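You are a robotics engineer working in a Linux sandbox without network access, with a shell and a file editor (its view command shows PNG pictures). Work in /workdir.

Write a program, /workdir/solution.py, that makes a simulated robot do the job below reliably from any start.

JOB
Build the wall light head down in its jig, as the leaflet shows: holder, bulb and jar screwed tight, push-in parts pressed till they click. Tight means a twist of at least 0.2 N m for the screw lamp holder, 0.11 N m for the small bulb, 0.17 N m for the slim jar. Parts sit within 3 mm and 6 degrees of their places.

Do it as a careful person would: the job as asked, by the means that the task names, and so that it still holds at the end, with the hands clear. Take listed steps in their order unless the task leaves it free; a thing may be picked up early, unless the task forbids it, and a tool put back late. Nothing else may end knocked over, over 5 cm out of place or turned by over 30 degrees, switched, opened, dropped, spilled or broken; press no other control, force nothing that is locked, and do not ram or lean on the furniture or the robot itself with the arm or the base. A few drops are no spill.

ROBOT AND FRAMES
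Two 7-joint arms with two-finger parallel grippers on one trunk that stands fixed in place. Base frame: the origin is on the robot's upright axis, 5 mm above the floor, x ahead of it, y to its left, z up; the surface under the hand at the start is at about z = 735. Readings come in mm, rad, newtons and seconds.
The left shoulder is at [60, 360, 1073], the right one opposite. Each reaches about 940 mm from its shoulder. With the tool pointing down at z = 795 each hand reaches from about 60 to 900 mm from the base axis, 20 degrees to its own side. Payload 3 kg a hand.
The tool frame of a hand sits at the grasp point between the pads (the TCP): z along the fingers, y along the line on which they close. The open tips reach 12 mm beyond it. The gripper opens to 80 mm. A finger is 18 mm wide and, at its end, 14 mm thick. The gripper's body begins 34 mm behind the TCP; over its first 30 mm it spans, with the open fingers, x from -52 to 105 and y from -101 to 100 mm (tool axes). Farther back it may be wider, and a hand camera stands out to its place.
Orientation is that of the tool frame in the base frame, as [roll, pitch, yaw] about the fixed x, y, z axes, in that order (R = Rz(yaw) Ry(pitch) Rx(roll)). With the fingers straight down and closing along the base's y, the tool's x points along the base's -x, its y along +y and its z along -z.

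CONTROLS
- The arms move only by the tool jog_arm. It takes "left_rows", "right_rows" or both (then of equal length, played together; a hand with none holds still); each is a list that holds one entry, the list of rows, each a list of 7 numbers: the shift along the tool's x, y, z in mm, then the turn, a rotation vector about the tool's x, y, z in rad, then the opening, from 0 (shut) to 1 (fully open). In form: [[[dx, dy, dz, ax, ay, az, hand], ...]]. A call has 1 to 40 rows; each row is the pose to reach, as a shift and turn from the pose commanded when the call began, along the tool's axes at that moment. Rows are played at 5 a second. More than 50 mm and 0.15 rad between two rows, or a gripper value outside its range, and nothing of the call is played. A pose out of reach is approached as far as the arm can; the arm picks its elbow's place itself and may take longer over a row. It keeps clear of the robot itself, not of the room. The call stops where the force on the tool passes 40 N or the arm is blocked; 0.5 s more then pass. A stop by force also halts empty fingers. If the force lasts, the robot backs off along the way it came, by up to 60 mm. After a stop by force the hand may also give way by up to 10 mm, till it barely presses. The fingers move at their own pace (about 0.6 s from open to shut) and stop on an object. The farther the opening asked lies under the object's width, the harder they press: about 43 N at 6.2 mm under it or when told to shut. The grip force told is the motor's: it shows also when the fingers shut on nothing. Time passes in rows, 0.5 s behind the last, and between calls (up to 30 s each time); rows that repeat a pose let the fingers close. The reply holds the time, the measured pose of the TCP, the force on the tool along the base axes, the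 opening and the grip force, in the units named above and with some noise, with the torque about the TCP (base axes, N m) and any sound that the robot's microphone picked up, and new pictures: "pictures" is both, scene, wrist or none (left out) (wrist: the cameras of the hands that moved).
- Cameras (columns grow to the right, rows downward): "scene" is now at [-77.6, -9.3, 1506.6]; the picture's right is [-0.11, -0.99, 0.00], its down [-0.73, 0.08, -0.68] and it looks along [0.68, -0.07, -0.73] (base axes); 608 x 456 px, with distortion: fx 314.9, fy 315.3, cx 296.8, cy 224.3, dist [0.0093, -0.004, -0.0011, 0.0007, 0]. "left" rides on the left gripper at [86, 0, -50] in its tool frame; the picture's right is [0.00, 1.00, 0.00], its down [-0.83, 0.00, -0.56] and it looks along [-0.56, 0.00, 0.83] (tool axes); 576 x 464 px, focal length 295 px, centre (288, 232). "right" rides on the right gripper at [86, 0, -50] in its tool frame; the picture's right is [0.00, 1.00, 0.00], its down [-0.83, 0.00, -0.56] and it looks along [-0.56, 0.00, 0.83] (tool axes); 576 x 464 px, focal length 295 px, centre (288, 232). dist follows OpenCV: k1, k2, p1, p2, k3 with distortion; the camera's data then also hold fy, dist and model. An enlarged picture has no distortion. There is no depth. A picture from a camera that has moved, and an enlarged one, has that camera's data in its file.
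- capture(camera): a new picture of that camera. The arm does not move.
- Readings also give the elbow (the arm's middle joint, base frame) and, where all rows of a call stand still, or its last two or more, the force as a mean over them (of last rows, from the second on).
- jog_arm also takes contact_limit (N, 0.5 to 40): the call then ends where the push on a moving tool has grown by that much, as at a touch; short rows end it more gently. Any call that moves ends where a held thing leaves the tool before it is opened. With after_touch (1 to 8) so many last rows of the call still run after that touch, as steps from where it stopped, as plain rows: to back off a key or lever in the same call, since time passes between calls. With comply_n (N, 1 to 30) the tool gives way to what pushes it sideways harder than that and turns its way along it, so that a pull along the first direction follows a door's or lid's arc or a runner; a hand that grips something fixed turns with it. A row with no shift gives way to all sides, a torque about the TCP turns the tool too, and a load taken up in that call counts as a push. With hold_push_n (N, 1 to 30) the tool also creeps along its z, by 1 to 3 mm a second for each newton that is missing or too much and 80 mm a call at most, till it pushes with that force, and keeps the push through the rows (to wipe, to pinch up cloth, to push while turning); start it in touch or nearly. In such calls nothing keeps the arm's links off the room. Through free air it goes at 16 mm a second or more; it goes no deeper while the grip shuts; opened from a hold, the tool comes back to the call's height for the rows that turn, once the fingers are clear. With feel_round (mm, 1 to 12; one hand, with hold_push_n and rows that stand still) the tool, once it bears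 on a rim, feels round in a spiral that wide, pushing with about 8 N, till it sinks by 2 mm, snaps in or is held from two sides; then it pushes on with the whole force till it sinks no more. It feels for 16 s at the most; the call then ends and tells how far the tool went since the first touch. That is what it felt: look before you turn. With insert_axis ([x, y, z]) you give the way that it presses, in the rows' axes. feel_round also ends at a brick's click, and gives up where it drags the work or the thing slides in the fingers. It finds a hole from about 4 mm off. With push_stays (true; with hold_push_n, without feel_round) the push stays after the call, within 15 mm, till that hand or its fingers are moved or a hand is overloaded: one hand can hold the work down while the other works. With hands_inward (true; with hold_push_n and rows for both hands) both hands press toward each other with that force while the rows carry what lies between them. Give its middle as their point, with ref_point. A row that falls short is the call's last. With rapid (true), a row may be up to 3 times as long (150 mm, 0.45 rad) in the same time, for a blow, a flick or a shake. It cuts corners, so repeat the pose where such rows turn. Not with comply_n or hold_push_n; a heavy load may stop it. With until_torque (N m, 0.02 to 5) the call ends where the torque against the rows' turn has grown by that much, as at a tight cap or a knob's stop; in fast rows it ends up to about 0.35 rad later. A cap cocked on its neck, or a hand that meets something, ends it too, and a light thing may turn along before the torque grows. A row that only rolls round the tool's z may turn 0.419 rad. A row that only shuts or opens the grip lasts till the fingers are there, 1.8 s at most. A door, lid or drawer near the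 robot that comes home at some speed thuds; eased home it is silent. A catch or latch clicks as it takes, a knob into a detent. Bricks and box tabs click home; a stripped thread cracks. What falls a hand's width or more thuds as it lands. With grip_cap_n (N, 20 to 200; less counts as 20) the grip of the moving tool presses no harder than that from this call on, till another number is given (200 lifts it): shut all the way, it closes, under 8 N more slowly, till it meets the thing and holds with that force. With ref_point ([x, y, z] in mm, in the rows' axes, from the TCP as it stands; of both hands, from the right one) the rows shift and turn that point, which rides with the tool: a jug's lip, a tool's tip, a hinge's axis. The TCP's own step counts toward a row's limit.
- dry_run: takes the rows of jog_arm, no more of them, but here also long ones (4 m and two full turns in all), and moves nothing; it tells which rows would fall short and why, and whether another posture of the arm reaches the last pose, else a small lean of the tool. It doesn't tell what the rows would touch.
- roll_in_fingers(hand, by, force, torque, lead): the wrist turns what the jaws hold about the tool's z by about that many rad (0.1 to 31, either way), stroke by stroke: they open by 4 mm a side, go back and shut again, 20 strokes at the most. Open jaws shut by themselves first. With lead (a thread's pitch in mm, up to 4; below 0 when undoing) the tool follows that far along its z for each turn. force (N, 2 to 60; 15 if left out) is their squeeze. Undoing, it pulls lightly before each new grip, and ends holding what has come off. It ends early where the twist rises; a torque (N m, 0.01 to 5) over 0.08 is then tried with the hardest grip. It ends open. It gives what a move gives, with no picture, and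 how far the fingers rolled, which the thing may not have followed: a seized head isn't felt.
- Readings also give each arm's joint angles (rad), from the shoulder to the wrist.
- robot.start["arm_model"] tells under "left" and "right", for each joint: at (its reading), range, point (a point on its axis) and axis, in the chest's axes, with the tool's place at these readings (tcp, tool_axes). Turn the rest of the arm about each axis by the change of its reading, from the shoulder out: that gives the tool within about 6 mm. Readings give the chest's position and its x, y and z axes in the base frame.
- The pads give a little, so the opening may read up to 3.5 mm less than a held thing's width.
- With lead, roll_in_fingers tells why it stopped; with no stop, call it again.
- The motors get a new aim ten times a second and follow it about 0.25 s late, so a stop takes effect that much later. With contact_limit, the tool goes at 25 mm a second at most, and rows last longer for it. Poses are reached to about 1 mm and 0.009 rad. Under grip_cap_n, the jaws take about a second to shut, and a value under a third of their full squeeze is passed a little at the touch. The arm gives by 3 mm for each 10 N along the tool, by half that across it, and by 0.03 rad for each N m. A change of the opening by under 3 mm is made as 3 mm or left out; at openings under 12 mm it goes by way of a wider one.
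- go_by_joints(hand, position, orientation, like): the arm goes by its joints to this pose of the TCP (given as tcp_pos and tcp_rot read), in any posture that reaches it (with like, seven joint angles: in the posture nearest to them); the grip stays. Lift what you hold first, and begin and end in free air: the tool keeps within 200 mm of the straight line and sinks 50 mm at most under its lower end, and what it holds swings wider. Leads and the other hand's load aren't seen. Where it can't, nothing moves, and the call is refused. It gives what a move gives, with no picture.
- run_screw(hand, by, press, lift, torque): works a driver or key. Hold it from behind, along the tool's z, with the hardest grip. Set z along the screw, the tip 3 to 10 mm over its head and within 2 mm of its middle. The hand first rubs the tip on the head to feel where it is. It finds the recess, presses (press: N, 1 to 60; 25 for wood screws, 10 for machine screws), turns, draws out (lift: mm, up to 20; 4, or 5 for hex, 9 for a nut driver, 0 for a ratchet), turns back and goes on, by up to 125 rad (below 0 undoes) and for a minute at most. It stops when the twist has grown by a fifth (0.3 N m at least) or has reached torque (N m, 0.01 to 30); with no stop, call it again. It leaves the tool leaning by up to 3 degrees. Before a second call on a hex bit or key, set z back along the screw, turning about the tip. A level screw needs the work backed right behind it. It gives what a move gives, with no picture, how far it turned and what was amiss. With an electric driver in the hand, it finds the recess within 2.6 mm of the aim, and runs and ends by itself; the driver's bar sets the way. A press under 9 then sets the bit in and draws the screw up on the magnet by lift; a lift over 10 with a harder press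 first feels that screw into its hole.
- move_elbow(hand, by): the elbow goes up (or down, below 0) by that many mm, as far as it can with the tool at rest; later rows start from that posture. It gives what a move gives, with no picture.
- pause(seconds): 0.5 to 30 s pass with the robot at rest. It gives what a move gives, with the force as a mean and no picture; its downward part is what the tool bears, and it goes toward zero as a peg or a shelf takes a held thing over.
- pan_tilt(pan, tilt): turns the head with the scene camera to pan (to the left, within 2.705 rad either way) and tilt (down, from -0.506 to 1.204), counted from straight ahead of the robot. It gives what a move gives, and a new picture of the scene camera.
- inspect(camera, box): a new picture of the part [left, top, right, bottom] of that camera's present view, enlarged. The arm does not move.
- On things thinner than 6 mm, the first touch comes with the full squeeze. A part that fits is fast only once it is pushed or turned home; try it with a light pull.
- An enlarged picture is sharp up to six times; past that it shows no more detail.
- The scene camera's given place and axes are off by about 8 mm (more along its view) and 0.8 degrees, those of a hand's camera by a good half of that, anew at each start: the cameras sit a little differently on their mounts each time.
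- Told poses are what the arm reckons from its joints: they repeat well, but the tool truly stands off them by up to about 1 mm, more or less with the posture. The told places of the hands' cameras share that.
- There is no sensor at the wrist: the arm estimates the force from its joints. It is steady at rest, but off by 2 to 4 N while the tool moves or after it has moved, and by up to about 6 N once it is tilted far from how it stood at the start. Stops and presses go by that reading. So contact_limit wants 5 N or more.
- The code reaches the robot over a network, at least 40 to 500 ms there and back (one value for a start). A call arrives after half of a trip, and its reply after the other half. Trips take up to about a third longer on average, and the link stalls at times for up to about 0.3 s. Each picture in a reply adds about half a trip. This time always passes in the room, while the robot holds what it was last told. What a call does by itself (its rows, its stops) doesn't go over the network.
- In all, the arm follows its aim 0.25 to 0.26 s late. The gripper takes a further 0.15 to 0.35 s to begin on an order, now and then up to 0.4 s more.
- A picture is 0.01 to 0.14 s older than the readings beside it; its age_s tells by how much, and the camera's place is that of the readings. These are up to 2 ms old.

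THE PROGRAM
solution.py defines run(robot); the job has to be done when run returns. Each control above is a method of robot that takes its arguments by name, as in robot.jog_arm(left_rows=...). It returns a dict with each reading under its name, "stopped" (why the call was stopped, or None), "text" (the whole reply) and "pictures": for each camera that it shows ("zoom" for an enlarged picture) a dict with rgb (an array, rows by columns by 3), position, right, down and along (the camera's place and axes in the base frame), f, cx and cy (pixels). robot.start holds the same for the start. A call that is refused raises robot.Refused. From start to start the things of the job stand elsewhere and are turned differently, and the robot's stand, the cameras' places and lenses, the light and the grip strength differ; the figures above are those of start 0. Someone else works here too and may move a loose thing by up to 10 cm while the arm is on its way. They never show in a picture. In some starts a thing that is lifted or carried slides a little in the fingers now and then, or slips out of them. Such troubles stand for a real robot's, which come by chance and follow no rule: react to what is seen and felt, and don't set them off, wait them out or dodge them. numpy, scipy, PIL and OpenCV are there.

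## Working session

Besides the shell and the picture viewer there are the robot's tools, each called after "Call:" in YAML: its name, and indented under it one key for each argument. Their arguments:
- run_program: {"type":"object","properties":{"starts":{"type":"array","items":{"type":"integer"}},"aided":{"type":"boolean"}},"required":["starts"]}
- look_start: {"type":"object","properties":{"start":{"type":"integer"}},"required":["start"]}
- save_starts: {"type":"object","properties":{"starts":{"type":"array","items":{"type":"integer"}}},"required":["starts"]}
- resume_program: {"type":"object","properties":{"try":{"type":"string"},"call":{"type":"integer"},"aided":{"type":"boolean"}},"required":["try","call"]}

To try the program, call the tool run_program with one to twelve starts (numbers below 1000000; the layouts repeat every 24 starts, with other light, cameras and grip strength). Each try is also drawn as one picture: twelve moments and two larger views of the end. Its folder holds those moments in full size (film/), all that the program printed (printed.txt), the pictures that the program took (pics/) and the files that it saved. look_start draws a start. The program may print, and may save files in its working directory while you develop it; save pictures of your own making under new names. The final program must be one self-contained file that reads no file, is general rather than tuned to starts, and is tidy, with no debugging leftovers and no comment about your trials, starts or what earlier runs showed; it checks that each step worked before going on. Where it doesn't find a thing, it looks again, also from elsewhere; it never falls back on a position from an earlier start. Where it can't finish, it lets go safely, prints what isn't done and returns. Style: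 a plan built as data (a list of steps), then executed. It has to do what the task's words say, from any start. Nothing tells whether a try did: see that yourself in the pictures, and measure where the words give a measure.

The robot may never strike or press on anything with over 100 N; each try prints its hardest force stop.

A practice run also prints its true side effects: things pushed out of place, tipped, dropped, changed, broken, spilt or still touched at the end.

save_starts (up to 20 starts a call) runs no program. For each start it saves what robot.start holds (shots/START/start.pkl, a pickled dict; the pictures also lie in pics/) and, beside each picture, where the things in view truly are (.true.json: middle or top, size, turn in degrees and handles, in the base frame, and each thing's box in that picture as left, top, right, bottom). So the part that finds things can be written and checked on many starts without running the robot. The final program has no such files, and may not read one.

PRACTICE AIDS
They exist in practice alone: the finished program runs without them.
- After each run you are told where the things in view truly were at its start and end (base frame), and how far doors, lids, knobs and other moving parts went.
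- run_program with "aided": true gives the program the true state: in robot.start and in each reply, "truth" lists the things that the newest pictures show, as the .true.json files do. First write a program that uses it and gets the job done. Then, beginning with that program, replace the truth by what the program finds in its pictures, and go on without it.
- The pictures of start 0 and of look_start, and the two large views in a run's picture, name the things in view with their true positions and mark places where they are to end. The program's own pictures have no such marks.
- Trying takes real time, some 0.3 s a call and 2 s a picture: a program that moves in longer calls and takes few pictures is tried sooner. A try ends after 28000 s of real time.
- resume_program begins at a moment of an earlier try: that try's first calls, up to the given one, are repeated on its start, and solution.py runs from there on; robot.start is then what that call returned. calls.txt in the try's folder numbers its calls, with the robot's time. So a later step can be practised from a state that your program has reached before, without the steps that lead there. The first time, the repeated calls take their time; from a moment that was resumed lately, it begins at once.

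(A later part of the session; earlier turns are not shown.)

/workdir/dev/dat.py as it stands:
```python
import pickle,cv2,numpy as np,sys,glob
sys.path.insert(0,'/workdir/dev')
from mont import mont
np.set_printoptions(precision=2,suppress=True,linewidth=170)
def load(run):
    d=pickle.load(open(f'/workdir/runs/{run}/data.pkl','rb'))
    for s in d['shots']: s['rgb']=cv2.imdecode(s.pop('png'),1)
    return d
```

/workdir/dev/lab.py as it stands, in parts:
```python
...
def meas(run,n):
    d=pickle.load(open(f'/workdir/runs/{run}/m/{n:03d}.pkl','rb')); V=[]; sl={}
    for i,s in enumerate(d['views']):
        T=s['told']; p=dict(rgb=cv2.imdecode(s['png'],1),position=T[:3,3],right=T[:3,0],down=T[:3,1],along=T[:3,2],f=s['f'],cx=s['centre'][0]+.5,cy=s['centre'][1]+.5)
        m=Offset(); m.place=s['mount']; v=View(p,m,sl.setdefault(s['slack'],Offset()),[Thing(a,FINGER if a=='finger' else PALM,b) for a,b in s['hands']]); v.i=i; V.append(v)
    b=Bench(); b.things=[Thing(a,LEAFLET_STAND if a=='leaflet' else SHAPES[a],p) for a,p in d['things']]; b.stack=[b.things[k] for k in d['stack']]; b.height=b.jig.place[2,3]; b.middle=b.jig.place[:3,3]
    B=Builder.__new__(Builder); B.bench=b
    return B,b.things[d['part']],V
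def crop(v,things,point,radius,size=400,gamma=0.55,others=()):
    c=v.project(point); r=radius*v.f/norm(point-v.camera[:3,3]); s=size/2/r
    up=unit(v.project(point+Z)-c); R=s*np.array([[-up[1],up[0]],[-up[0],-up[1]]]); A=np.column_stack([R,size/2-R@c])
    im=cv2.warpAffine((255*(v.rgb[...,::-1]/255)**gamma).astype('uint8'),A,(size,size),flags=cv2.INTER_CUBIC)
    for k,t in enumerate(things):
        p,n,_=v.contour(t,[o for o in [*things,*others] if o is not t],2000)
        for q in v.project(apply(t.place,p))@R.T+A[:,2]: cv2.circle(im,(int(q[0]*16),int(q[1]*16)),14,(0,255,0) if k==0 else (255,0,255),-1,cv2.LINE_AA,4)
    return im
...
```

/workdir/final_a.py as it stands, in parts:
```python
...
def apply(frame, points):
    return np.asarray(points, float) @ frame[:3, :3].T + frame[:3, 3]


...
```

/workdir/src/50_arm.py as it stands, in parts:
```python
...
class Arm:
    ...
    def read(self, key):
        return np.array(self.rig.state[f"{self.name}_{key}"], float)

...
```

Call:
run_program:
  starts: [126,130,131,132,133,135,136,137]

```text
start 126: the program ran to its end; ended at 2340 s after 1593 calls; force stops 3, the hardest at 51 N; side effects: none; picture: runs/045_start126/film.png
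truly, at the start (base frame, mm): lamp jig middle [576.0, -36.0, 798.0], turned -143.0 degrees; cone hood middle [606.0, 355.0, 833.0], turned -89.0 degrees; centring disc middle [633.0, 188.0, 768.0], turned 71.0 degrees; centring disc middle [519.0, 231.0, 768.0], turned 97.0 degrees; spacer tube middle [462.0, 345.0, 780.0], turned -115.0 degrees; drilled lid middle [459.0, 408.0, 766.0], turned -87.0 degrees; sealing sleeve middle [410.0, 295.0, 769.0], turned -89.0 degrees; bracket pipe middle [725.0, -248.0, 812.0], turned -20.0 degrees; wall plate middle [537.0, -402.0, 808.0], turned -89.0 degrees; screw lamp holder middle [385.0, 172.0, 772.0], turned 55.0 degrees; small bulb middle [432.0, 242.0, 774.0], turned 10.0 degrees; slim jar middle [678.0, -415.0, 784.0], turned 56.0 degrees; trim collar middle [529.0, -226.0, 771.0], turned -89.0 degrees; lever connector middle [383.0, -236.0, 756.0], turned 10.0 degrees; lever connector middle [593.0, -364.0, 765.0], turned -27.0 degrees; bracket cover middle [405.0, -448.0, 773.0], turned -25.0 degrees
truly, at the end (base frame, mm): lamp jig middle [576.0, -36.0, 798.0], turned -143.0 degrees; cone hood middle [584.0, -30.0, 842.0], turned -145.0 degrees; centring disc middle [584.0, -30.0, 829.0], turned 47.0 degrees; centring disc middle [584.0, -31.0, 893.0], turned 79.0 degrees; spacer tube middle [585.0, -31.0, 861.0], turned -176.0 degrees; drilled lid middle [585.0, -31.0, 911.0], turned -156.0 degrees; bracket pipe middle [565.0, -45.0, 874.0], turned -142.0 degrees; wall plate middle [517.0, -81.0, 869.0], turned -142.0 degrees; small bulb middle [584.0, -31.0, 955.0], turned 78.0 degrees; slim jar middle [584.0, -31.0, 954.0], turned -143.0 degrees; trim collar middle [584.0, -30.0, 935.0], turned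 -86.0 degrees; bracket cover middle [529.0, -73.0, 873.0], turned -142.0 degrees; cable bush middle [521.0, -61.0, 896.0], turned 67.0 degrees; lamp stack board middle [525.0, 292.0, 774.0], turned -89.0 degrees; lamp body board middle [557.0, -303.0, 764.0], turned -89.0 degrees
Trying the connector again: the connector is no longer where it was.
Trying the jar again: the left hand fell short: stopped in row 4 (left hand): the force on the tool passed its limit at 43 N (the readings are from after the stop); the commanded pose is now the measured one.
Trying the jar again: the left hand fell short: stopped in row 4 (left hand): the force on the tool passed its limit at 50 N (the readings are from after the stop); the commanded pose is now the measured one.
Trying the jar again: the left hand fell short: stopped in row 4 (left hand): the force on the tool passed its limit at 51 N (the readings are from after the stop); the commanded pose is now the measured one.
Trying the jar again: the jar does not show in the hand.
The wall light is built.
step 16 t 2340 cpu 566 MB 597

start 130: the program ran to its end; ended at 2699 s after 1520 calls; force stops 0; side effects: none; picture: runs/045_start130/film.png
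truly, at the start (base frame, mm): lamp jig middle [541.0, 83.0, 793.0], turned 86.0 degrees; cone hood middle [600.0, 431.0, 828.0], turned -83.0 degrees; centring disc middle [659.0, 279.0, 763.0], turned -47.0 degrees; centring disc middle [516.0, 254.0, 763.0], turned 3.0 degrees; spacer tube middle [519.0, 338.0, 775.0], turned 162.0 degrees; drilled lid middle [464.0, 482.0, 760.0], turned 67.0 degrees; sealing sleeve middle [436.0, 398.0, 764.0], turned -145.0 degrees; bracket pipe middle [730.0, -210.0, 808.0], turned 37.0 degrees; wall plate middle [576.0, -317.0, 803.0], turned -87.0 degrees; screw lamp holder middle [353.0, 418.0, 763.0], turned -175.0 degrees; small bulb middle [372.0, 313.0, 768.0], turned -133.0 degrees; slim jar middle [715.0, -349.0, 778.0], turned -19.0 degrees; trim collar middle [562.0, -132.0, 765.0], turned -3.0 degrees; lever connector middle [429.0, -275.0, 751.0], turned 96.0 degrees; lever connector middle [415.0, -124.0, 754.0], turned -168.0 degrees; bracket cover middle [558.0, -243.0, 773.0], turned 164.0 degrees
truly, at the end (base frame, mm): lamp jig middle [541.0, 83.0, 793.0], turned 86.0 degrees; cone hood middle [540.0, 73.0, 837.0], turned -94.0 degrees; centring disc middle [541.0, 73.0, 824.0], turned -80.0 degrees; centring disc middle [541.0, 73.0, 888.0], turned -23.0 degrees; spacer tube middle [541.0, 73.0, 856.0], turned 132.0 degrees; bracket pipe middle [542.0, 96.0, 869.0], turned 87.0 degrees; wall plate middle [545.0, 156.0, 863.0], turned 87.0 degrees; slim jar middle [540.0, 73.0, 948.0], turned 21.0 degrees; trim collar middle [541.0, 73.0, 929.0], turned -6.0 degrees; bracket cover middle [544.0, 142.0, 867.0], turned 87.0 degrees; cable bush middle [558.0, 141.0, 891.0], turned -120.0 degrees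; locking peg middle [526.0, 154.0, 881.0], turned 141.0 degrees; lamp stack board middle [526.0, 360.0, 768.0], turned -83.0 degrees; lamp body board middle [594.0, -218.0, 758.0], turned -87.0 degrees
Trying the cover again: the cover slipped out of the right hand.
Trying the cover again: jog_arm was refused: 1.025 is not a number from 0 to 1.
Trying the pin again: the fingers did not close on the pin as they should.
The wall light is built.
step 16 t 2699 cpu 649 MB 419

start 131: the program ran to its end; ended at 2326 s after 1616 calls; force stops 0; side effects: none; picture: runs/045_start131/film.png
truly, at the start (base frame, mm): lamp jig middle [717.0, -158.0, 796.0], turned -47.0 degrees; cone hood middle [756.0, 216.0, 831.0], turned -95.0 degrees; centring disc middle [752.0, 32.0, 766.0], turned 87.0 degrees; centring disc middle [624.0, 25.0, 765.0], turned -17.0 degrees; spacer tube middle [555.0, 219.0, 778.0], turned 62.0 degrees; drilled lid middle [631.0, 254.0, 763.0], turned -95.0 degrees; sealing sleeve middle [586.0, 139.0, 767.0], turned -105.0 degrees; bracket pipe middle [742.0, -379.0, 811.0], turned 17.0 degrees; wall plate middle [599.0, -525.0, 806.0], turned -93.0 degrees; screw lamp holder middle [552.0, 267.0, 769.0], turned -60.0 degrees; small bulb middle [513.0, 102.0, 771.0], turned -90.0 degrees; slim jar middle [712.0, -518.0, 782.0], turned 52.0 degrees; trim collar middle [603.0, -349.0, 768.0], turned -93.0 degrees; lever connector middle [445.0, -464.0, 757.0], turned 168.0 degrees; lever connector middle [502.0, -349.0, 773.0], turned 8.0 degrees; bracket cover middle [577.0, -462.0, 776.0], turned 103.0 degrees
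truly, at the end (base frame, mm): lamp jig middle [717.0, -158.0, 796.0], turned -47.0 degrees; cone hood middle [710.0, -151.0, 840.0], turned -138.0 degrees; centring disc middle [710.0, -150.0, 891.0], turned 37.0 degrees; centring disc middle [710.0, -151.0, 827.0], turned -16.0 degrees; drilled lid middle [710.0, -150.0, 908.0], turned -82.0 degrees; sealing sleeve middle [710.0, -151.0, 915.0], turned -28.0 degrees; bracket pipe middle [727.0, -168.0, 872.0], turned -46.0 degrees; wall plate middle [768.0, -211.0, 866.0], turned -46.0 degrees; slim jar middle [710.0, -151.0, 951.0], turned -39.0 degrees; trim collar middle [711.0, -151.0, 932.0], turned -72.0 degrees; bracket cover middle [759.0, -201.0, 871.0], turned -46.0 degrees; cable bush middle [748.0, -210.0, 894.0], turned 100.0 degrees; locking peg middle [780.0, -195.0, 884.0], turned 128.0 degrees; lamp body board middle [624.0, -428.0, 761.0], turned -93.0 degrees; lamp stack board middle [669.0, 161.0, 771.0], turned -95.0 degrees
Trying the disc again: the disc slipped out of the right hand.
Trying the cover again: the fingers did not close on the cover as they should.
Trying the bulb again: the bulb slipped out of the left hand.
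The wall light is built.
step 16 t 2326 cpu 474 MB 408

start 132: the program ran to its end; ended at 2355 s after 1275 calls; force stops 0; side effects: none; picture: runs/045_start132/film.png
truly, at the start (base frame, mm): lamp jig middle [706.0, -31.0, 789.0], turned 108.0 degrees; cone hood middle [711.0, 347.0, 824.0], turned -87.0 degrees; centring disc middle [739.0, 204.0, 759.0], turned -87.0 degrees; centring disc middle [627.0, 154.0, 759.0], turned -45.0 degrees; spacer tube middle [605.0, 313.0, 771.0], turned -115.0 degrees; drilled lid middle [485.0, 377.0, 756.0], turned -160.0 degrees; sealing sleeve middle [616.0, 260.0, 760.0], turned 178.0 degrees; bracket pipe middle [822.0, -275.0, 800.0], turned 92.0 degrees; wall plate middle [618.0, -407.0, 799.0], turned -89.0 degrees; screw lamp holder middle [502.0, 221.0, 762.0], turned 47.0 degrees; small bulb middle [519.0, 169.0, 764.0], turned 6.0 degrees; slim jar middle [771.0, -456.0, 771.0], turned -34.0 degrees; trim collar middle [613.0, -210.0, 761.0], turned 105.0 degrees; lever connector middle [473.0, -340.0, 751.0], turned -179.0 degrees; lever connector middle [697.0, -389.0, 756.0], turned -32.0 degrees; bracket cover middle [595.0, -332.0, 769.0], turned -78.0 degrees
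truly, at the end (base frame, mm): lamp jig middle [706.0, -31.0, 789.0], turned 108.0 degrees; cone hood middle [709.0, -41.0, 833.0], turned -162.0 degrees; centring disc middle [709.0, -41.0, 884.0], turned -102.0 degrees; centring disc middle [709.0, -41.0, 820.0], turned -48.0 degrees; spacer tube middle [709.0, -41.0, 852.0], turned -50.0 degrees; drilled lid middle [709.0, -41.0, 901.0], turned -172.0 degrees; sealing sleeve middle [708.0, -41.0, 908.0], turned 171.0 degrees; bracket pipe middle [702.0, -19.0, 865.0], turned 109.0 degrees; wall plate middle [683.0, 38.0, 859.0], turned 109.0 degrees; screw lamp holder middle [709.0, -41.0, 915.0], turned 163.0 degrees; small bulb middle [709.0, -41.0, 946.0], turned 77.0 degrees; slim jar middle [709.0, -41.0, 944.0], turned 55.0 degrees; trim collar middle [709.0, -41.0, 925.0], turned 137.0 degrees; bracket cover middle [687.0, 25.0, 864.0], turned 109.0 degrees; cable bush middle [700.0, 29.0, 887.0], turned -70.0 degrees; locking peg middle [666.0, 29.0, 877.0], turned 74.0 degrees
Trying the holder again: the fingers did not close on the holder as they should.
Trying the grommet again: there is no free way for the left hand.
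The wall light is built.
step 16 t 2355 cpu 437 MB 414

start 133: the program ran to its end; ended at 2155 s after 1290 calls; force stops 0; side effects: none; picture: runs/045_start133/film.png
truly, at the start (base frame, mm): lamp jig middle [508.0, 70.0, 781.0], turned 137.0 degrees; cone hood middle [604.0, 396.0, 816.0], turned -88.0 degrees; centring disc middle [692.0, 244.0, 750.0], turned -162.0 degrees; centring disc middle [515.0, 248.0, 751.0], turned -88.0 degrees; spacer tube middle [516.0, 333.0, 763.0], turned -118.0 degrees; drilled lid middle [451.0, 474.0, 746.0], turned -19.0 degrees; sealing sleeve middle [385.0, 319.0, 752.0], turned 114.0 degrees; bracket pipe middle [710.0, -209.0, 796.0], turned -147.0 degrees; wall plate middle [526.0, -357.0, 791.0], turned -88.0 degrees; screw lamp holder middle [384.0, 428.0, 755.0], turned 56.0 degrees; small bulb middle [402.0, 201.0, 757.0], turned -126.0 degrees; slim jar middle [691.0, -374.0, 767.0], turned -134.0 degrees; trim collar middle [501.0, -113.0, 752.0], turned 91.0 degrees; lever connector middle [595.0, -167.0, 748.0], turned -23.0 degrees; lever connector middle [391.0, -333.0, 748.0], turned 172.0 degrees; bracket cover middle [529.0, -287.0, 761.0], turned -88.0 degrees
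truly, at the end (base frame, mm): lamp jig middle [508.0, 70.0, 781.0], turned 137.0 degrees; cone hood middle [516.0, 63.0, 825.0], turned -134.0 degrees; centring disc middle [516.0, 63.0, 812.0], turned -178.0 degrees; centring disc middle [516.0, 63.0, 876.0], turned -98.0 degrees; spacer tube middle [516.0, 63.0, 844.0], turned -168.0 degrees; bracket pipe middle [499.0, 79.0, 857.0], turned 138.0 degrees; wall plate middle [455.0, 119.0, 852.0], turned 138.0 degrees; small bulb middle [516.0, 63.0, 938.0], turned -23.0 degrees; slim jar middle [516.0, 63.0, 937.0], turned 25.0 degrees; trim collar middle [516.0, 63.0, 918.0], turned 123.0 degrees; lever connector middle [456.0, 98.0, 841.0], turned -42.0 degrees; bracket cover middle [465.0, 110.0, 856.0], turned 138.0 degrees; cable bush middle [475.0, 120.0, 879.0], turned -69.0 degrees; lamp body board middle [546.0, -259.0, 747.0], turned -88.0 degrees; lamp stack board middle [524.0, 331.0, 757.0], turned -88.0 degrees
The wall light is built.
step 16 t 2154 cpu 470 MB 422

start 135: the program ran to its end; ended at 1983 s after 1251 calls; force stops 0; side effects: none; picture: runs/045_start135/film.png
truly, at the start (base frame, mm): lamp jig middle [621.0, -11.0, 780.0], turned 94.0 degrees; cone hood middle [622.0, 356.0, 815.0], turned -89.0 degrees; centring disc middle [689.0, 161.0, 750.0], turned -57.0 degrees; centring disc middle [531.0, 209.0, 750.0], turned -89.0 degrees; spacer tube middle [522.0, 340.0, 762.0], turned 121.0 degrees; drilled lid middle [508.0, 412.0, 747.0], turned 156.0 degrees; sealing sleeve middle [457.0, 300.0, 751.0], turned 159.0 degrees; bracket pipe middle [680.0, -283.0, 795.0], turned 99.0 degrees; wall plate middle [548.0, -432.0, 790.0], turned -85.0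 degrees; screw lamp holder middle [419.0, 374.0, 758.0], turned -89.0 degrees; small bulb middle [366.0, 183.0, 746.0], turned -122.0 degrees; slim jar middle [676.0, -412.0, 787.0], turned -85.0 degrees; trim collar middle [494.0, -223.0, 752.0], turned 87.0 degrees; lever connector middle [372.0, -239.0, 741.0], turned 179.0 degrees; lever connector middle [477.0, -384.0, 747.0], turned -15.0 degrees; bracket cover middle [575.0, -371.0, 760.0], turned 111.0 degrees
truly, at the end (base frame, mm): lamp jig middle [621.0, -11.0, 780.0], turned 94.0 degrees; cone hood middle [621.0, -21.0, 824.0], turned -87.0 degrees; centring disc middle [621.0, -21.0, 811.0], turned -92.0 degrees; centring disc middle [621.0, -21.0, 875.0], turned -105.0 degrees; spacer tube middle [621.0, -22.0, 843.0], turned -12.0 degrees; drilled lid middle [621.0, -22.0, 892.0], turned 87.0 degrees; sealing sleeve middle [622.0, -21.0, 899.0], turned -171.0 degrees; bracket pipe middle [619.0, 2.0, 856.0], turned 94.0 degrees; wall plate middle [615.0, 62.0, 850.0], turned 94.0 degrees; screw lamp holder middle [621.0, -21.0, 906.0], turned -64.0 degrees; small bulb middle [621.0, -21.0, 937.0], turned -32.0 degrees; slim jar middle [621.0, -21.0, 935.0], turned 36.0 degrees; trim collar middle [621.0, -21.0, 916.0], turned 112.0 degrees; bracket cover middle [616.0, 48.0, 855.0], turned 94.0 degrees; cable bush middle [630.0, 49.0, 878.0], turned 120.0 degrees; lamp stack board middle [541.0, 292.0, 755.0], turned -89.0 degrees
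Trying the grommet again: the grommet is no longer where it was.
The wall light is built.
step 16 t 1983 cpu 417 MB 415

start 136: the program ran to its end; ended at 2030 s after 1408 calls; force stops 0; side effects: none; picture: runs/045_start136/film.png
truly, at the start (base frame, mm): lamp jig middle [486.0, -99.0, 794.0], turned -126.0 degrees; cone hood middle [608.0, 213.0, 829.0], turned -97.0 degrees; centring disc middle [643.0, 74.0, 764.0], turned -15.0 degrees; centring disc middle [497.0, 81.0, 764.0], turned -97.0 degrees; spacer tube middle [515.0, 192.0, 776.0], turned 31.0 degrees; drilled lid middle [487.0, 289.0, 762.0], turned -65.0 degrees; sealing sleeve middle [437.0, 218.0, 765.0], turned -62.0 degrees; bracket pipe middle [592.0, -332.0, 809.0], turned 173.0 degrees; wall plate middle [415.0, -519.0, 804.0], turned -97.0 degrees; screw lamp holder middle [415.0, 294.0, 768.0], turned -38.0 degrees; small bulb middle [401.0, 136.0, 770.0], turned 75.0 degrees; slim jar middle [597.0, -530.0, 779.0], turned 74.0 degrees; trim collar middle [413.0, -304.0, 767.0], turned -136.0 degrees; lever connector middle [311.0, -260.0, 757.0], turned 89.0 degrees; lever connector middle [358.0, -447.0, 761.0], turned 2.0 degrees; bracket cover middle [429.0, -450.0, 774.0], turned -97.0 degrees
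truly, at the end (base frame, mm): lamp jig middle [486.0, -99.0, 794.0], turned -126.0 degrees; cone hood middle [492.0, -91.0, 838.0], turned -127.0 degrees; centring disc middle [492.0, -90.0, 825.0], turned -45.0 degrees; centring disc middle [491.0, -91.0, 889.0], turned -149.0 degrees; spacer tube middle [491.0, -91.0, 857.0], turned 0.0 degrees; sealing sleeve middle [491.0, -91.0, 913.0], turned -81.0 degrees; bracket pipe middle [477.0, -110.0, 870.0], turned -125.0 degrees; wall plate middle [442.0, -159.0, 865.0], turned -126.0 degrees; small bulb middle [492.0, -91.0, 951.0], turned -65.0 degrees; slim jar middle [492.0, -91.0, 950.0], turned 2.0 degrees; trim collar middle [491.0, -91.0, 931.0], turned -85.0 degrees; bracket cover middle [451.0, -147.0, 869.0], turned -125.0 degrees; cable bush middle [440.0, -139.0, 892.0], turned 81.0 degrees; lamp body board middle [447.0, -424.0, 760.0], turned -97.0 degrees; lamp stack board middle [519.0, 162.0, 770.0], turned -97.0 degrees
Trying the disc again: the disc slipped out of the left hand.
Trying the disc again: the disc is no longer where it was.
The wall light is built.
step 16 t 2030 cpu 478 MB 422

start 137: the program ran to its end; ended at 2094 s after 1308 calls; force stops 0; side effects: none; picture: runs/045_start137/film.png
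truly, at the start (base frame, mm): lamp jig middle [705.0, 121.0, 787.0], turned 161.0 degrees; cone hood middle [720.0, 446.0, 822.0], turned -90.0 degrees; centring disc middle [755.0, 299.0, 757.0], turned -97.0 degrees; centring disc middle [626.0, 301.0, 757.0], turned -90.0 degrees; spacer tube middle [511.0, 454.0, 769.0], turned 165.0 degrees; drilled lid middle [593.0, 474.0, 754.0], turned -90.0 degrees; sealing sleeve middle [602.0, 413.0, 758.0], turned -16.0 degrees; bracket pipe middle [815.0, -129.0, 799.0], turned -54.0 degrees; wall plate middle [619.0, -304.0, 797.0], turned -90.0 degrees; screw lamp holder middle [528.0, 515.0, 760.0], turned 40.0 degrees; small bulb middle [492.0, 323.0, 762.0], turned -129.0 degrees; slim jar middle [749.0, -296.0, 794.0], turned -90.0 degrees; trim collar middle [650.0, -96.0, 759.0], turned 143.0 degrees; lever connector middle [471.0, -130.0, 750.0], turned -180.0 degrees; lever connector middle [474.0, -216.0, 750.0], turned -180.0 degrees; bracket cover middle [624.0, -234.0, 767.0], turned -90.0 degrees
truly, at the end (base frame, mm): lamp jig middle [705.0, 121.0, 787.0], turned 161.0 degrees; cone hood middle [714.0, 117.0, 831.0], turned -109.0 degrees; centring disc middle [714.0, 117.0, 882.0], turned -117.0 degrees; centring disc middle [714.0, 117.0, 818.0], turned -102.0 degrees; spacer tube middle [714.0, 117.0, 850.0], turned 127.0 degrees; drilled lid middle [714.0, 117.0, 899.0], turned -128.0 degrees; sealing sleeve middle [714.0, 117.0, 906.0], turned -7.0 degrees; bracket pipe middle [691.0, 125.0, 863.0], turned 161.0 degrees; wall plate middle [635.0, 144.0, 857.0], turned 161.0 degrees; screw lamp holder middle [714.0, 117.0, 913.0], turned -72.0 degrees; small bulb middle [714.0, 117.0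, 944.0], turned -56.0 degrees; slim jar middle [714.0, 117.0, 942.0], turned 19.0 degrees; trim collar middle [714.0, 117.0, 923.0], turned 83.0 degrees; bracket cover middle [648.0, 140.0, 862.0], turned 161.0 degrees; cable bush middle [653.0, 153.0, 885.0], turned -150.0 degrees; locking peg middle [632.0, 125.0, 875.0], turned -35.0 degrees
The wall light is built.
step 16 t 2094 cpu 411 MB 403
```

```bash
cd /workdir; ./tr 045; grep -c "'heard': 'snap" runs/045_*/log.txt | sed 's/.*://' | tr '\n' ' '; grep -c "rose to the torque" runs/045_*/log.txt | sed 's/.*://' | tr '\n' ' '; echo; ./lg 045_start126 15 | cut -c1-170 | head -50; ./lg 045_start130 10 | cut -c1-170 | grep -B12 -A6 refused
```

```text
start126 9conn lay_down, take:connector is no longer where it was, press_home | 11grom lay_down | 12plat probe x2 | 13pin press_home | 15jar F43, line_up:left hand fell short: limit at 43 N, F50, line_up:left hand fell short: limit at 50 N, F51, line_up:left hand fell short: limit at 51 N, line_up:jar does not show in hand, lay_down | 16coll press_home
start130 look lay_down x2 | 8conn WOULD MEET | 9conn press_home | 10cove insert:cover slipped out of right hand, take:jog_arm was refused: 1.025 is not a number from 0 to 1 | 12plat probe x2 | 13pin take:fingers did not close on pin as they should, lay_down, press_home | 14bulb WOULD MEET x3 | 16coll press_home
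start131 look lay_down | 3disc pick_up:disc slipped out of right hand | 9conn lay_down, press_home x2 | 10cove take:fingers did not close on cover as they should | 11grom lay_down | 12plat probe x2 | 13pin press_home | 14bulb pick_up:bulb slipped out of left hand | 15jar screw_home | 16coll press_home, WOULD MEET
start132 5hold take:fingers did not close on holder as they should | 9conn press_home | 11grom study:there is no free way for left hand | 12plat probe x3 | 13pin WOULD MEET, press_home | 16coll press_home
start133 look lay_down | 9conn WOULD MEET x2, press_home | 13pin WOULD MEET, press_home | 16coll press_home
start135 9conn press_home | 10cove WOULD MEET | 11grom take:grommet is no longer where it was | 12plat probe x2 | 13pin press_home | 16coll press_home x2
start136 look lay_down | 3disc pick_up:disc slipped out of left hand, take:disc is no longer where it was | 9conn press_home | 13pin press_home | 16coll press_home
start137 look lay_down | 9conn press_home x11 | 13pin probe x2, press_home | 15jar screw_home | 16coll press_home
6 6 6 6 6 6 6 6 3 3 3 3 3 3 3 3 
1340 ===== step 15 jar t=1946 cpu=480
1353 m185 jar 3 share 0.43 moved [ 2.9 0.9 -0.6] 0.8deg
1353 pick -> (3.58 right <665.3 -403.7 787.8|0.2 0.2 145.5> (G(w52 t-90 z48) 66.00 <0.0 0.0 0.0|0.0 0.0 0.0>))
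1358 m186 jar 1 share 0.39 moved [-1.2 -0.6 0.2] 0.2deg
1361 grip right 0 -> 50.90 45.30
1362 hand_over -> (1.25 right <554.3 240.0 859.1|44.6 -0.0 -90.0> G(w52 t-0 z85))
1362 pass_on (1.25 right <554.3 240.0 859.1|44.6 -0.0 -90.0> G(w52 t-0 z85))
1370 m187 jar 2 share 0.49 moved [ 0.4 -1. 0.3] 0.3deg
1370 m188 jar 2 share 0.49 moved [ 0.6 -1. -0.1] 0.3deg
1370 m189 jar 2 share 0.49 moved [ 0.6 -1. -0.1] 0.3deg
1370 m190 jar 2 share 0.48 moved [-0.2 0. 0.4] 0.1deg
1375 m191 jar 3 share 0.45 moved [ 0.5 -0.3 -1.1] 0.3deg
1378 grip left 0 -> 51.80 44.70
1379 grip right 60 -> 59.80 0.00
1380 insert (0.02 left <584.6 -30.7 991.3|0.0 0.0 97.2> 0.00) jar
1391 m192 jar 4 share 0.47 moved [-0.1 1. 0.4] 0.7deg
1391 m193 jar 4 share 0.45 moved [-0. 0.8 0.1] 0.7deg
1391 m194 jar 4 share 0.44 moved [-0. 0.7 0.3] 0.8deg
1391 m195 jar 4 share 0.46 moved [-0. 0.2 0.2] 0.0deg
1396 m196 jar 4 share 0.48 moved [0.1 0.5 0.4] 0.2deg
1396 m197 jar 4 share 0.44 moved [ 0.2 0. -0.2] 0.1deg
1396 m198 jar 4 share 0.48 moved [0.2 0.2 0.1] 0.1deg
1396 m199 jar 4 share 0.47 moved [ 0. -0.1 -0. ] 0.1deg
1397 # jog_arm left {'contact_limit': 7} touch F [ 1. 1.7 -0.4] w 51.80
1401 m200 jar 4 share 0.39 moved [-0.3 -0.6 2.5] 1.4deg
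1401 m201 jar 4 share 0.39 moved [-0.3 -0.5 2.8] 1.0deg
1401 m202 jar 4 share 0.34 moved [-0.3 -0.7 2.2] 1.2deg
1401 m203 jar 4 share 0.46 moved [ 0.1 0.7 -3.1] 1.2deg
1402 # jog_arm left {} STOP stopped in row 4 (left hand): the force on the tool passed its limit at 43 N (the readings are from after the stop); the commanded pose is now
1402 TROUBLE line_up the left hand fell short: stopped in row 4 (left hand): the force on the tool passed its limit at 43 N (the readings are from after the stop); the co
1402 insert (0.03 left <584.9 -31.2 990.9|0.8 0.1 132.8> 0.00) jar
1410 m204 jar 4 share 0.31 moved [0.1 0.4 0.9] 2.9deg
1410 m205 jar 4 share 0.36 moved [0.2 0.4 2. ] 0.5deg
1410 m206 jar 4 share 0.41 moved [-0.1 1. 4.1] 1.5deg
1410 m207 jar 4 share 0.41 moved [ 0.1 -0.2 0.2] 1.2deg
1415 m208 jar 4 share 0.43 moved [-0.1 -0.3 0.8] 0.9deg
1415 m209 jar 4 share 0.42 moved [-0.1 -0.3 0.7] 0.8deg
1415 m210 jar 4 share 0.42 moved [-0. -0.5 0.4] 0.4deg
1415 m211 jar 4 share 0.43 moved [ 0. -0. -0.] 0.0deg
1416 # jog_arm left {'contact_limit': 7} touch F [-0.2 0.7 -2.2] w 51.30
1420 m212 jar 4 share 0.43 moved [-0.5 0.4 0.5] 0.8deg
1420 m213 jar 4 share 0.43 moved [-0.3 0.3 0.5] 0.8deg
1420 m214 jar 4 share 0.43 moved [-0.3 0.2 0.2] 1.0deg
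1420 m215 jar 4 share 0.43 moved [-0.1 0.3 -0.8] 0.4deg
1421 # jog_arm left {} STOP stopped in row 4 (left hand): the force on the tool passed its limit at 50 N (the readings are from after the stop); the commanded pose is now
1421 TROUBLE line_up the left hand fell short: stopped in row 4 (left hand): the force on the tool passed its limit at 50 N (the readings are from after the stop); the co
1421 insert (0.03 left <584.1 -31.2 986.8|-1.3 1.1 63.0> 0.00) jar
1429 m216 jar 4 share 0.40 moved [ 0.4 -0.6 0.1] 2.0deg
1429 m217 jar 4 share 0.40 moved [ 0.4 -0.6 0. ] 1.7deg
1429 m218 jar 4 share 0.40 moved [ 0.4 -0.5 0.1] 1.7deg
821 TROUBLE insert the cover slipped out of the right hand
821 look_for cover cover
863 m123 cover 3 share 0.70 moved [0.1 0.5 0.5] 1.2deg
863 pick -> (7.71 right <509.6 -213.4 784.3|15.7 4.6 105.8> (G(w44 t180 z6) 58.00 <0.0 0.0 0.0|0.0 0.0 0.0>))
866 m124 cover 1 share 0.64 moved [-0.6 0.9 0.9] 0.2deg
869 grip right 0 -> 43.60 42.10
870 hand_over -> (3.97 right <570.4 -120.0 1003.6|82.0 0.0 179.7> G(w70 t-16 z32))
870 pass_on (3.97 right <570.4 -120.0 1003.6|82.0 0.0 179.7> G(w70 t-16 z32))
877 m125 cover 2 share 0.74 moved [ 1.2 0.2 -0.7] 1.1deg
877 m126 cover 2 share 0.74 moved [ 1.2 0.2 -0.6] 1.1deg
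877 m127 cover 2 share 0.75 moved [ 1.2 0.2 -0.6] 1.1deg
881 m128 cover 3 share 0.78 moved [-0.4 -0. 0.5] 0.3deg
882 TROUBLE take jog_arm was refused: 1.025 is not a number from 0 to 1
882 hand_over -> (3.98 right <450.4 -120.0 923.6|87.1 -11.8 173.3> G(w18.8 t-16 z44))
882 pass_on (3.98 right <450.4 -120.0 923.6|87.1 -11.8 173.3> G(w18.8 t-16 z44))
889 m129 cover 2 share 0.75 moved [-3. 2.9 -2.4] 2.0deg
889 m130 cover 2 share 0.74 moved [-3. 2.9 -2.4] 2.0deg
889 m131 cover 2 share 0.74 moved [-3. 2.9 -2.4] 2.0deg
889 hand_over -> (3.99 right <450.4 -120.0 923.6|86.7 -12.9 172.5> G(w18.8 t-16 z44))
```

```bash
cd /workdir && ./rd 045_start126 left 1395-1403; ./lg 045_start126 15 | cut -c1-150 | tail -n +51 | grep -v " m[0-9]" | head -40; ./lg 045_start137 9 | cut -c1-130 | head -48; cat > /tmp/c.py <<'EOF'
exec(open('/workdir/dev/lab.py').read())
rows=[]
for n in (199,203):
    B,p,V=meas('045_start126',n)
    rows.append(np.hstack([crop(v,[],apply(p.place,(0,0,25)),75,400,0.8) for v in V]))
cv2.imwrite('/tmp/c.jpg',np.vstack(rows))
EOF
python3 /tmp/c.py
```

```text
1397 2043.5 [584.6 -31.0 1051.6] [3.135 -0.014 1.7] F [1.0 1.7 -0.4] w 51.8 
1402 2049.9 [585.6 -32.5 1049.2] [3.128 -0.007 1.698] F [0.7 1.3 -3.2] w 51.4 
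1435 # jog_arm left {'contact_limit': 7} touch F [-0.2 -1.3 0.3] w 51.30
1440 # jog_arm left {} STOP stopped in row 4 (left hand): the force on the tool passed its limit at 51 N (the readings are from after the stop); the c
1440 TROUBLE line_up the left hand fell short: stopped in row 4 (left hand): the force on the tool passed its limit at 51 N (the readings are from aft
1440 insert (0.05 left <584.1 -30.8 985.4|0.2 1.6 25.8> 0.00) jar
1448 TROUBLE line_up the jar does not show in the hand
1448 put_away jar left
1448 pick -> (0.10 left <493.7 217.1 843.0|-0.0 -0.0 120.0> (G(w52 t-0 z85) 66.00 <0.0 0.0 0.0|0.0 0.0 0.0>))
1448 pick -> (0.10 left <493.7 217.1 843.0|-0.0 -0.0 120.0> (G(w52 t-0 z85) 66.00 <0.0 0.0 0.0|0.0 0.0 0.0>))
1448 pick -> (0.10 left <493.7 217.1 843.0|-0.0 -0.0 120.0> (G(w52 t-0 z85) 66.00 <0.0 0.0 0.0|0.0 0.0 0.0>))
1448 pick -> (0.10 left <493.7 217.1 843.0|-0.0 -0.0 120.0> (G(w52 t-0 z85) 66.00 <0.0 0.0 0.0|0.0 0.0 0.0>))
1448 pick -> (0.10 left <493.7 217.1 843.0|-0.0 -0.0 120.0> (G(w52 t-0 z85) 66.00 <0.0 0.0 0.0|0.0 0.0 0.0>))
1448 pick -> (0.10 left <493.7 217.1 843.0|-0.0 -0.0 120.0> (G(w52 t-0 z85) 66.00 <0.0 0.0 0.0|0.0 0.0 0.0>))
1448 pick -> (0.26 left <461.4 276.6 843.0|-0.0 -0.0 120.0> (G(w52 t-0 z85) 66.00 <0.0 0.0 0.0|0.0 0.0 0.0>))
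1448 pick -> (0.26 left <461.4 276.6 843.0|-0.0 -0.0 120.0> (G(w52 t-0 z85) 66.00 <0.0 0.0 0.0|0.0 0.0 0.0>))
1448 pick -> (0.26 left <461.4 276.6 843.0|-0.0 -0.0 120.0> (G(w52 t-0 z85) 66.00 <0.0 0.0 0.0|0.0 0.0 0.0>))
1448 pick -> (0.26 left <461.4 276.6 843.0|-0.0 -0.0 120.0> (G(w52 t-0 z85) 66.00 <0.0 0.0 0.0|0.0 0.0 0.0>))
1448 pick -> (0.26 left <461.4 276.6 843.0|-0.0 -0.0 120.0> (G(w52 t-0 z85) 66.00 <0.0 0.0 0.0|0.0 0.0 0.0>))
1448 pick -> (0.26 left <461.4 276.6 843.0|-0.0 -0.0 120.0> (G(w52 t-0 z85) 66.00 <0.0 0.0 0.0|0.0 0.0 0.0>))
1448 pick -> (0.10 left <524.7 247.6 843.0|-0.0 -0.0 120.0> (G(w52 t-0 z85) 66.00 <0.0 0.0 0.0|0.0 0.0 0.0>))
1448 pick -> (0.10 left <524.7 247.6 843.0|-0.0 -0.0 120.0> (G(w52 t-0 z85) 66.00 <0.0 0.0 0.0|0.0 0.0 0.0>))
1448 pick -> (0.10 left <524.7 247.6 843.0|-0.0 -0.0 120.0> (G(w52 t-0 z85) 66.00 <0.0 0.0 0.0|0.0 0.0 0.0>))
1448 pick -> (0.10 left <524.7 247.6 843.0|-0.0 -0.0 120.0> (G(w52 t-0 z85) 66.00 <0.0 0.0 0.0|0.0 0.0 0.0>))
1448 pick -> (0.10 left <524.7 247.6 843.0|-0.0 -0.0 120.0> (G(w52 t-0 z85) 66.00 <0.0 0.0 0.0|0.0 0.0 0.0>))
1448 pick -> (0.10 left <524.7 247.6 843.0|-0.0 -0.0 120.0> (G(w52 t-0 z85) 66.00 <0.0 0.0 0.0|0.0 0.0 0.0>))
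1448 pick -> (0.08 left <588.0 218.5 843.0|-0.0 -0.0 120.0> (G(w52 t-0 z85) 66.00 <0.0 0.0 0.0|0.0 0.0 0.0>))
1448 pick -> (0.08 left <588.0 218.5 843.0|-0.0 -0.0 120.0> (G(w52 t-0 z85) 66.00 <0.0 0.0 0.0|0.0 0.0 0.0>))
1448 pick -> (0.08 left <588.0 218.5 843.0|-0.0 -0.0 120.0> (G(w52 t-0 z85) 66.00 <0.0 0.0 0.0|0.0 0.0 0.0>))
1448 pick -> (0.08 left <588.0 218.5 843.0|-0.0 -0.0 120.0> (G(w52 t-0 z85) 66.00 <0.0 0.0 0.0|0.0 0.0 0.0>))
1448 pick -> (0.08 left <588.0 218.5 843.0|-0.0 -0.0 120.0> (G(w52 t-0 z85) 66.00 <0.0 0.0 0.0|0.0 0.0 0.0>))
1448 pick -> (0.08 left <588.0 218.5 843.0|-0.0 -0.0 120.0> (G(w52 t-0 z85) 66.00 <0.0 0.0 0.0|0.0 0.0 0.0>))
1448 pick -> (0.05 right <443.4 38.5 834.0|0.0 -0.0 -90.0> (G(w52 t-0 z85) 66.00 <0.0 0.0 0.0|0.0 0.0 0.0>))
1448 pick -> (0.05 right <443.4 38.5 834.0|0.0 -0.0 -90.0> (G(w52 t-0 z85) 66.00 <0.0 0.0 0.0|0.0 0.0 0.0>))
1448 pick -> (0.05 right <443.4 38.5 834.0|0.0 -0.0 -90.0> (G(w52 t-0 z85) 66.00 <0.0 0.0 0.0|0.0 0.0 0.0>))
1448 pick -> (0.05 right <443.4 38.5 834.0|0.0 0.0 -90.0> (G(w52 t-0 z85) 66.00 <0.0 0.0 0.0|0.0 0.0 0.0>))
1448 pick -> (0.05 right <443.4 98.5 834.0|0.0 -0.0 -90.0> (G(w52 t-0 z85) 66.00 <0.0 0.0 0.0|0.0 0.0 0.0>))
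1448 pick -> (0.05 right <443.4 98.5 834.0|0.0 -0.0 -90.0> (G(w52 t-0 z85) 66.00 <0.0 0.0 0.0|0.0 0.0 0.0>))
1448 pick -> (0.05 right <443.4 98.5 834.0|0.0 -0.0 -90.0> (G(w52 t-0 z85) 66.00 <0.0 0.0 0.0|0.0 0.0 0.0>))
1448 pick -> (0.05 right <443.4 98.5 834.0|0.0 -0.0 -90.0> (G(w52 t-0 z85) 66.00 <0.0 0.0 0.0|0.0 0.0 0.0>))
1448 pick -> (0.05 right <443.4 98.5 834.0|0.0 -0.0 -90.0> (G(w52 t-0 z85) 66.00 <0.0 0.0 0.0|0.0 0.0 0.0>))
1448 pick -> (0.05 right <443.4 98.5 834.0|0.0 0.0 -90.0> (G(w52 t-0 z85) 66.00 <0.0 0.0 0.0|0.0 0.0 0.0>))
616 ===== step 9 connector t=1026 cpu=275
619 UNTWIST left [ 144.1 405.1 1385.8] [-0.3 0. -0.2 2. -0.1 1.2 -0.5] None
628 m098 connector 3 share 0.87 moved [1.2 0.5 1.1] 0.5deg
628 pick -> (9.19 right <464.0 -137.9 758.2|-11.4 -11.3 -125.4> (G(w20 t-76 z9) 29.00 <0.0 0.0 0.0|0.0 0.0 0.0>))
631 m099 connector 1 share 0.86 moved [-0.7 -1.1 0.5] 0.5deg
636 grip right 0 -> 19.10 32.90
637 hand_over -> (4.39 right <624.5 -120.0 846.9|26.5 41.1 -84.5> G(w20 t-8 z40))
637 pass_on (4.39 right <624.5 -120.0 846.9|26.5 41.1 -84.5> G(w20 t-8 z40))
644 m100 connector 2 share 0.69 moved [-2.1 2.3 -0.8] 5.1deg
644 m101 connector 2 share 0.79 moved [-1.3 1.1 -0.9] 0.3deg
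644 m102 connector 2 share 0.79 moved [-1.3 1.1 -0.9] 0.3deg
650 m103 connector 3 share 0.86 moved [-0.4 1.1 0.8] 0.4deg
654 grip left 0 -> 18.90 33.50
655 grip right 28 -> 28.10 0.10
656 insert (2.46 left <654.2 154.2 868.7|-2.8 -7.9 160.6> 8.11) connector
664 m104 connector 4 share 0.77 moved [-0.1 1.1 -0.8] 1.4deg
664 m105 connector 4 share 0.77 moved [-0.1 1.1 -0.8] 1.3deg
664 m106 connector 4 share 0.77 moved [-0.1 1.1 -0.8] 1.2deg
669 m107 connector 4 share 0.74 moved [ 0.2 -0. -0.4] 0.4deg
669 m108 connector 4 share 0.74 moved [ 0.1 0. -0.3] 0.4deg
669 m109 connector 4 share 0.73 moved [-0.4 0.1 0.1] 0.5deg
669 lower connector left 8.11
672 probed <0.1 -0.0 7.6|-0.2 -0.1 0.1>
673 grip left 24 -> 23.80 0.10
682 m110 connector 4 share 0.69 moved [ 1.6 -1.2 1. ] 5.1deg
682 verify 0.00 <-3.0 -0.3 1.4|-0.5 5.2 -1.2>
682 finishing -> (0.46 left <652.1 153.9 877.8|-4.2 -12.5 159.5> G(w0 t-8 z47))
682 press_home (0.46 left <652.1 153.9 877.8|-4.2 -12.5 159.5> G(w0 t-8 z47)) connector
683 grip left 0 -> 0.00 26.30
686 # jog_arm left {'contact_limit': 7} touch F [0.8 0.1 1. ] w 0.00
686 press connector left
687 # jog_arm left {'contact_limit': 15} touch F [0.2 1.6 2.4] w 0.00
688 # jog_arm left {'contact_limit': 24} touch {'heard': 'snap'} F [-0.1 1.1 3.2] w 0.00
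697 m111 connector 4 share 0.69 moved [ 1.9 -0.4 -0.1] 5.0deg
697 verify 0.00 <-2.9 -0.3 0.2|-0.4 5.1 -1.2>
697 finishing -> (0.46 left <652.7 153.9 876.4|-4.3 -12.3 159.3> G(w0 t-8 z47))
697 press_home (0.46 left <652.7 153.9 876.4|-4.3 -12.3 159.3> G(w0 t-8 z47)) connector
698 grip left 0 -> 0.00 23.40
701 # jog_arm left {'contact_limit': 7} touch F [0.2 1. 0.5] w 0.00
701 press connector left
710 m112 connector 4 share 0.71 moved [ 1.4 -0.3 0.2] 5.4deg
710 verify 0.00 <-3.1 -0.3 0.2|-0.5 5.3 -1.0>
710 finishing -> (0.47 left <652.6 154.0 876.5|-4.3 -12.6 159.5> G(w0 t-8 z47))
710 press_home (0.47 left <652.6 154.0 876.5|-4.3 -12.6 159.5> G(w0 t-8 z47)) connector
711 grip left 0 -> 0.00 16.20
714 # jog_arm left {'contact_limit': 7} touch F [0.2 0.5 1.6] w 0.00
714 press connector left
723 m113 connector 4 share 0.70 moved [ 1.6 -0.2 0.3] 5.4deg
```

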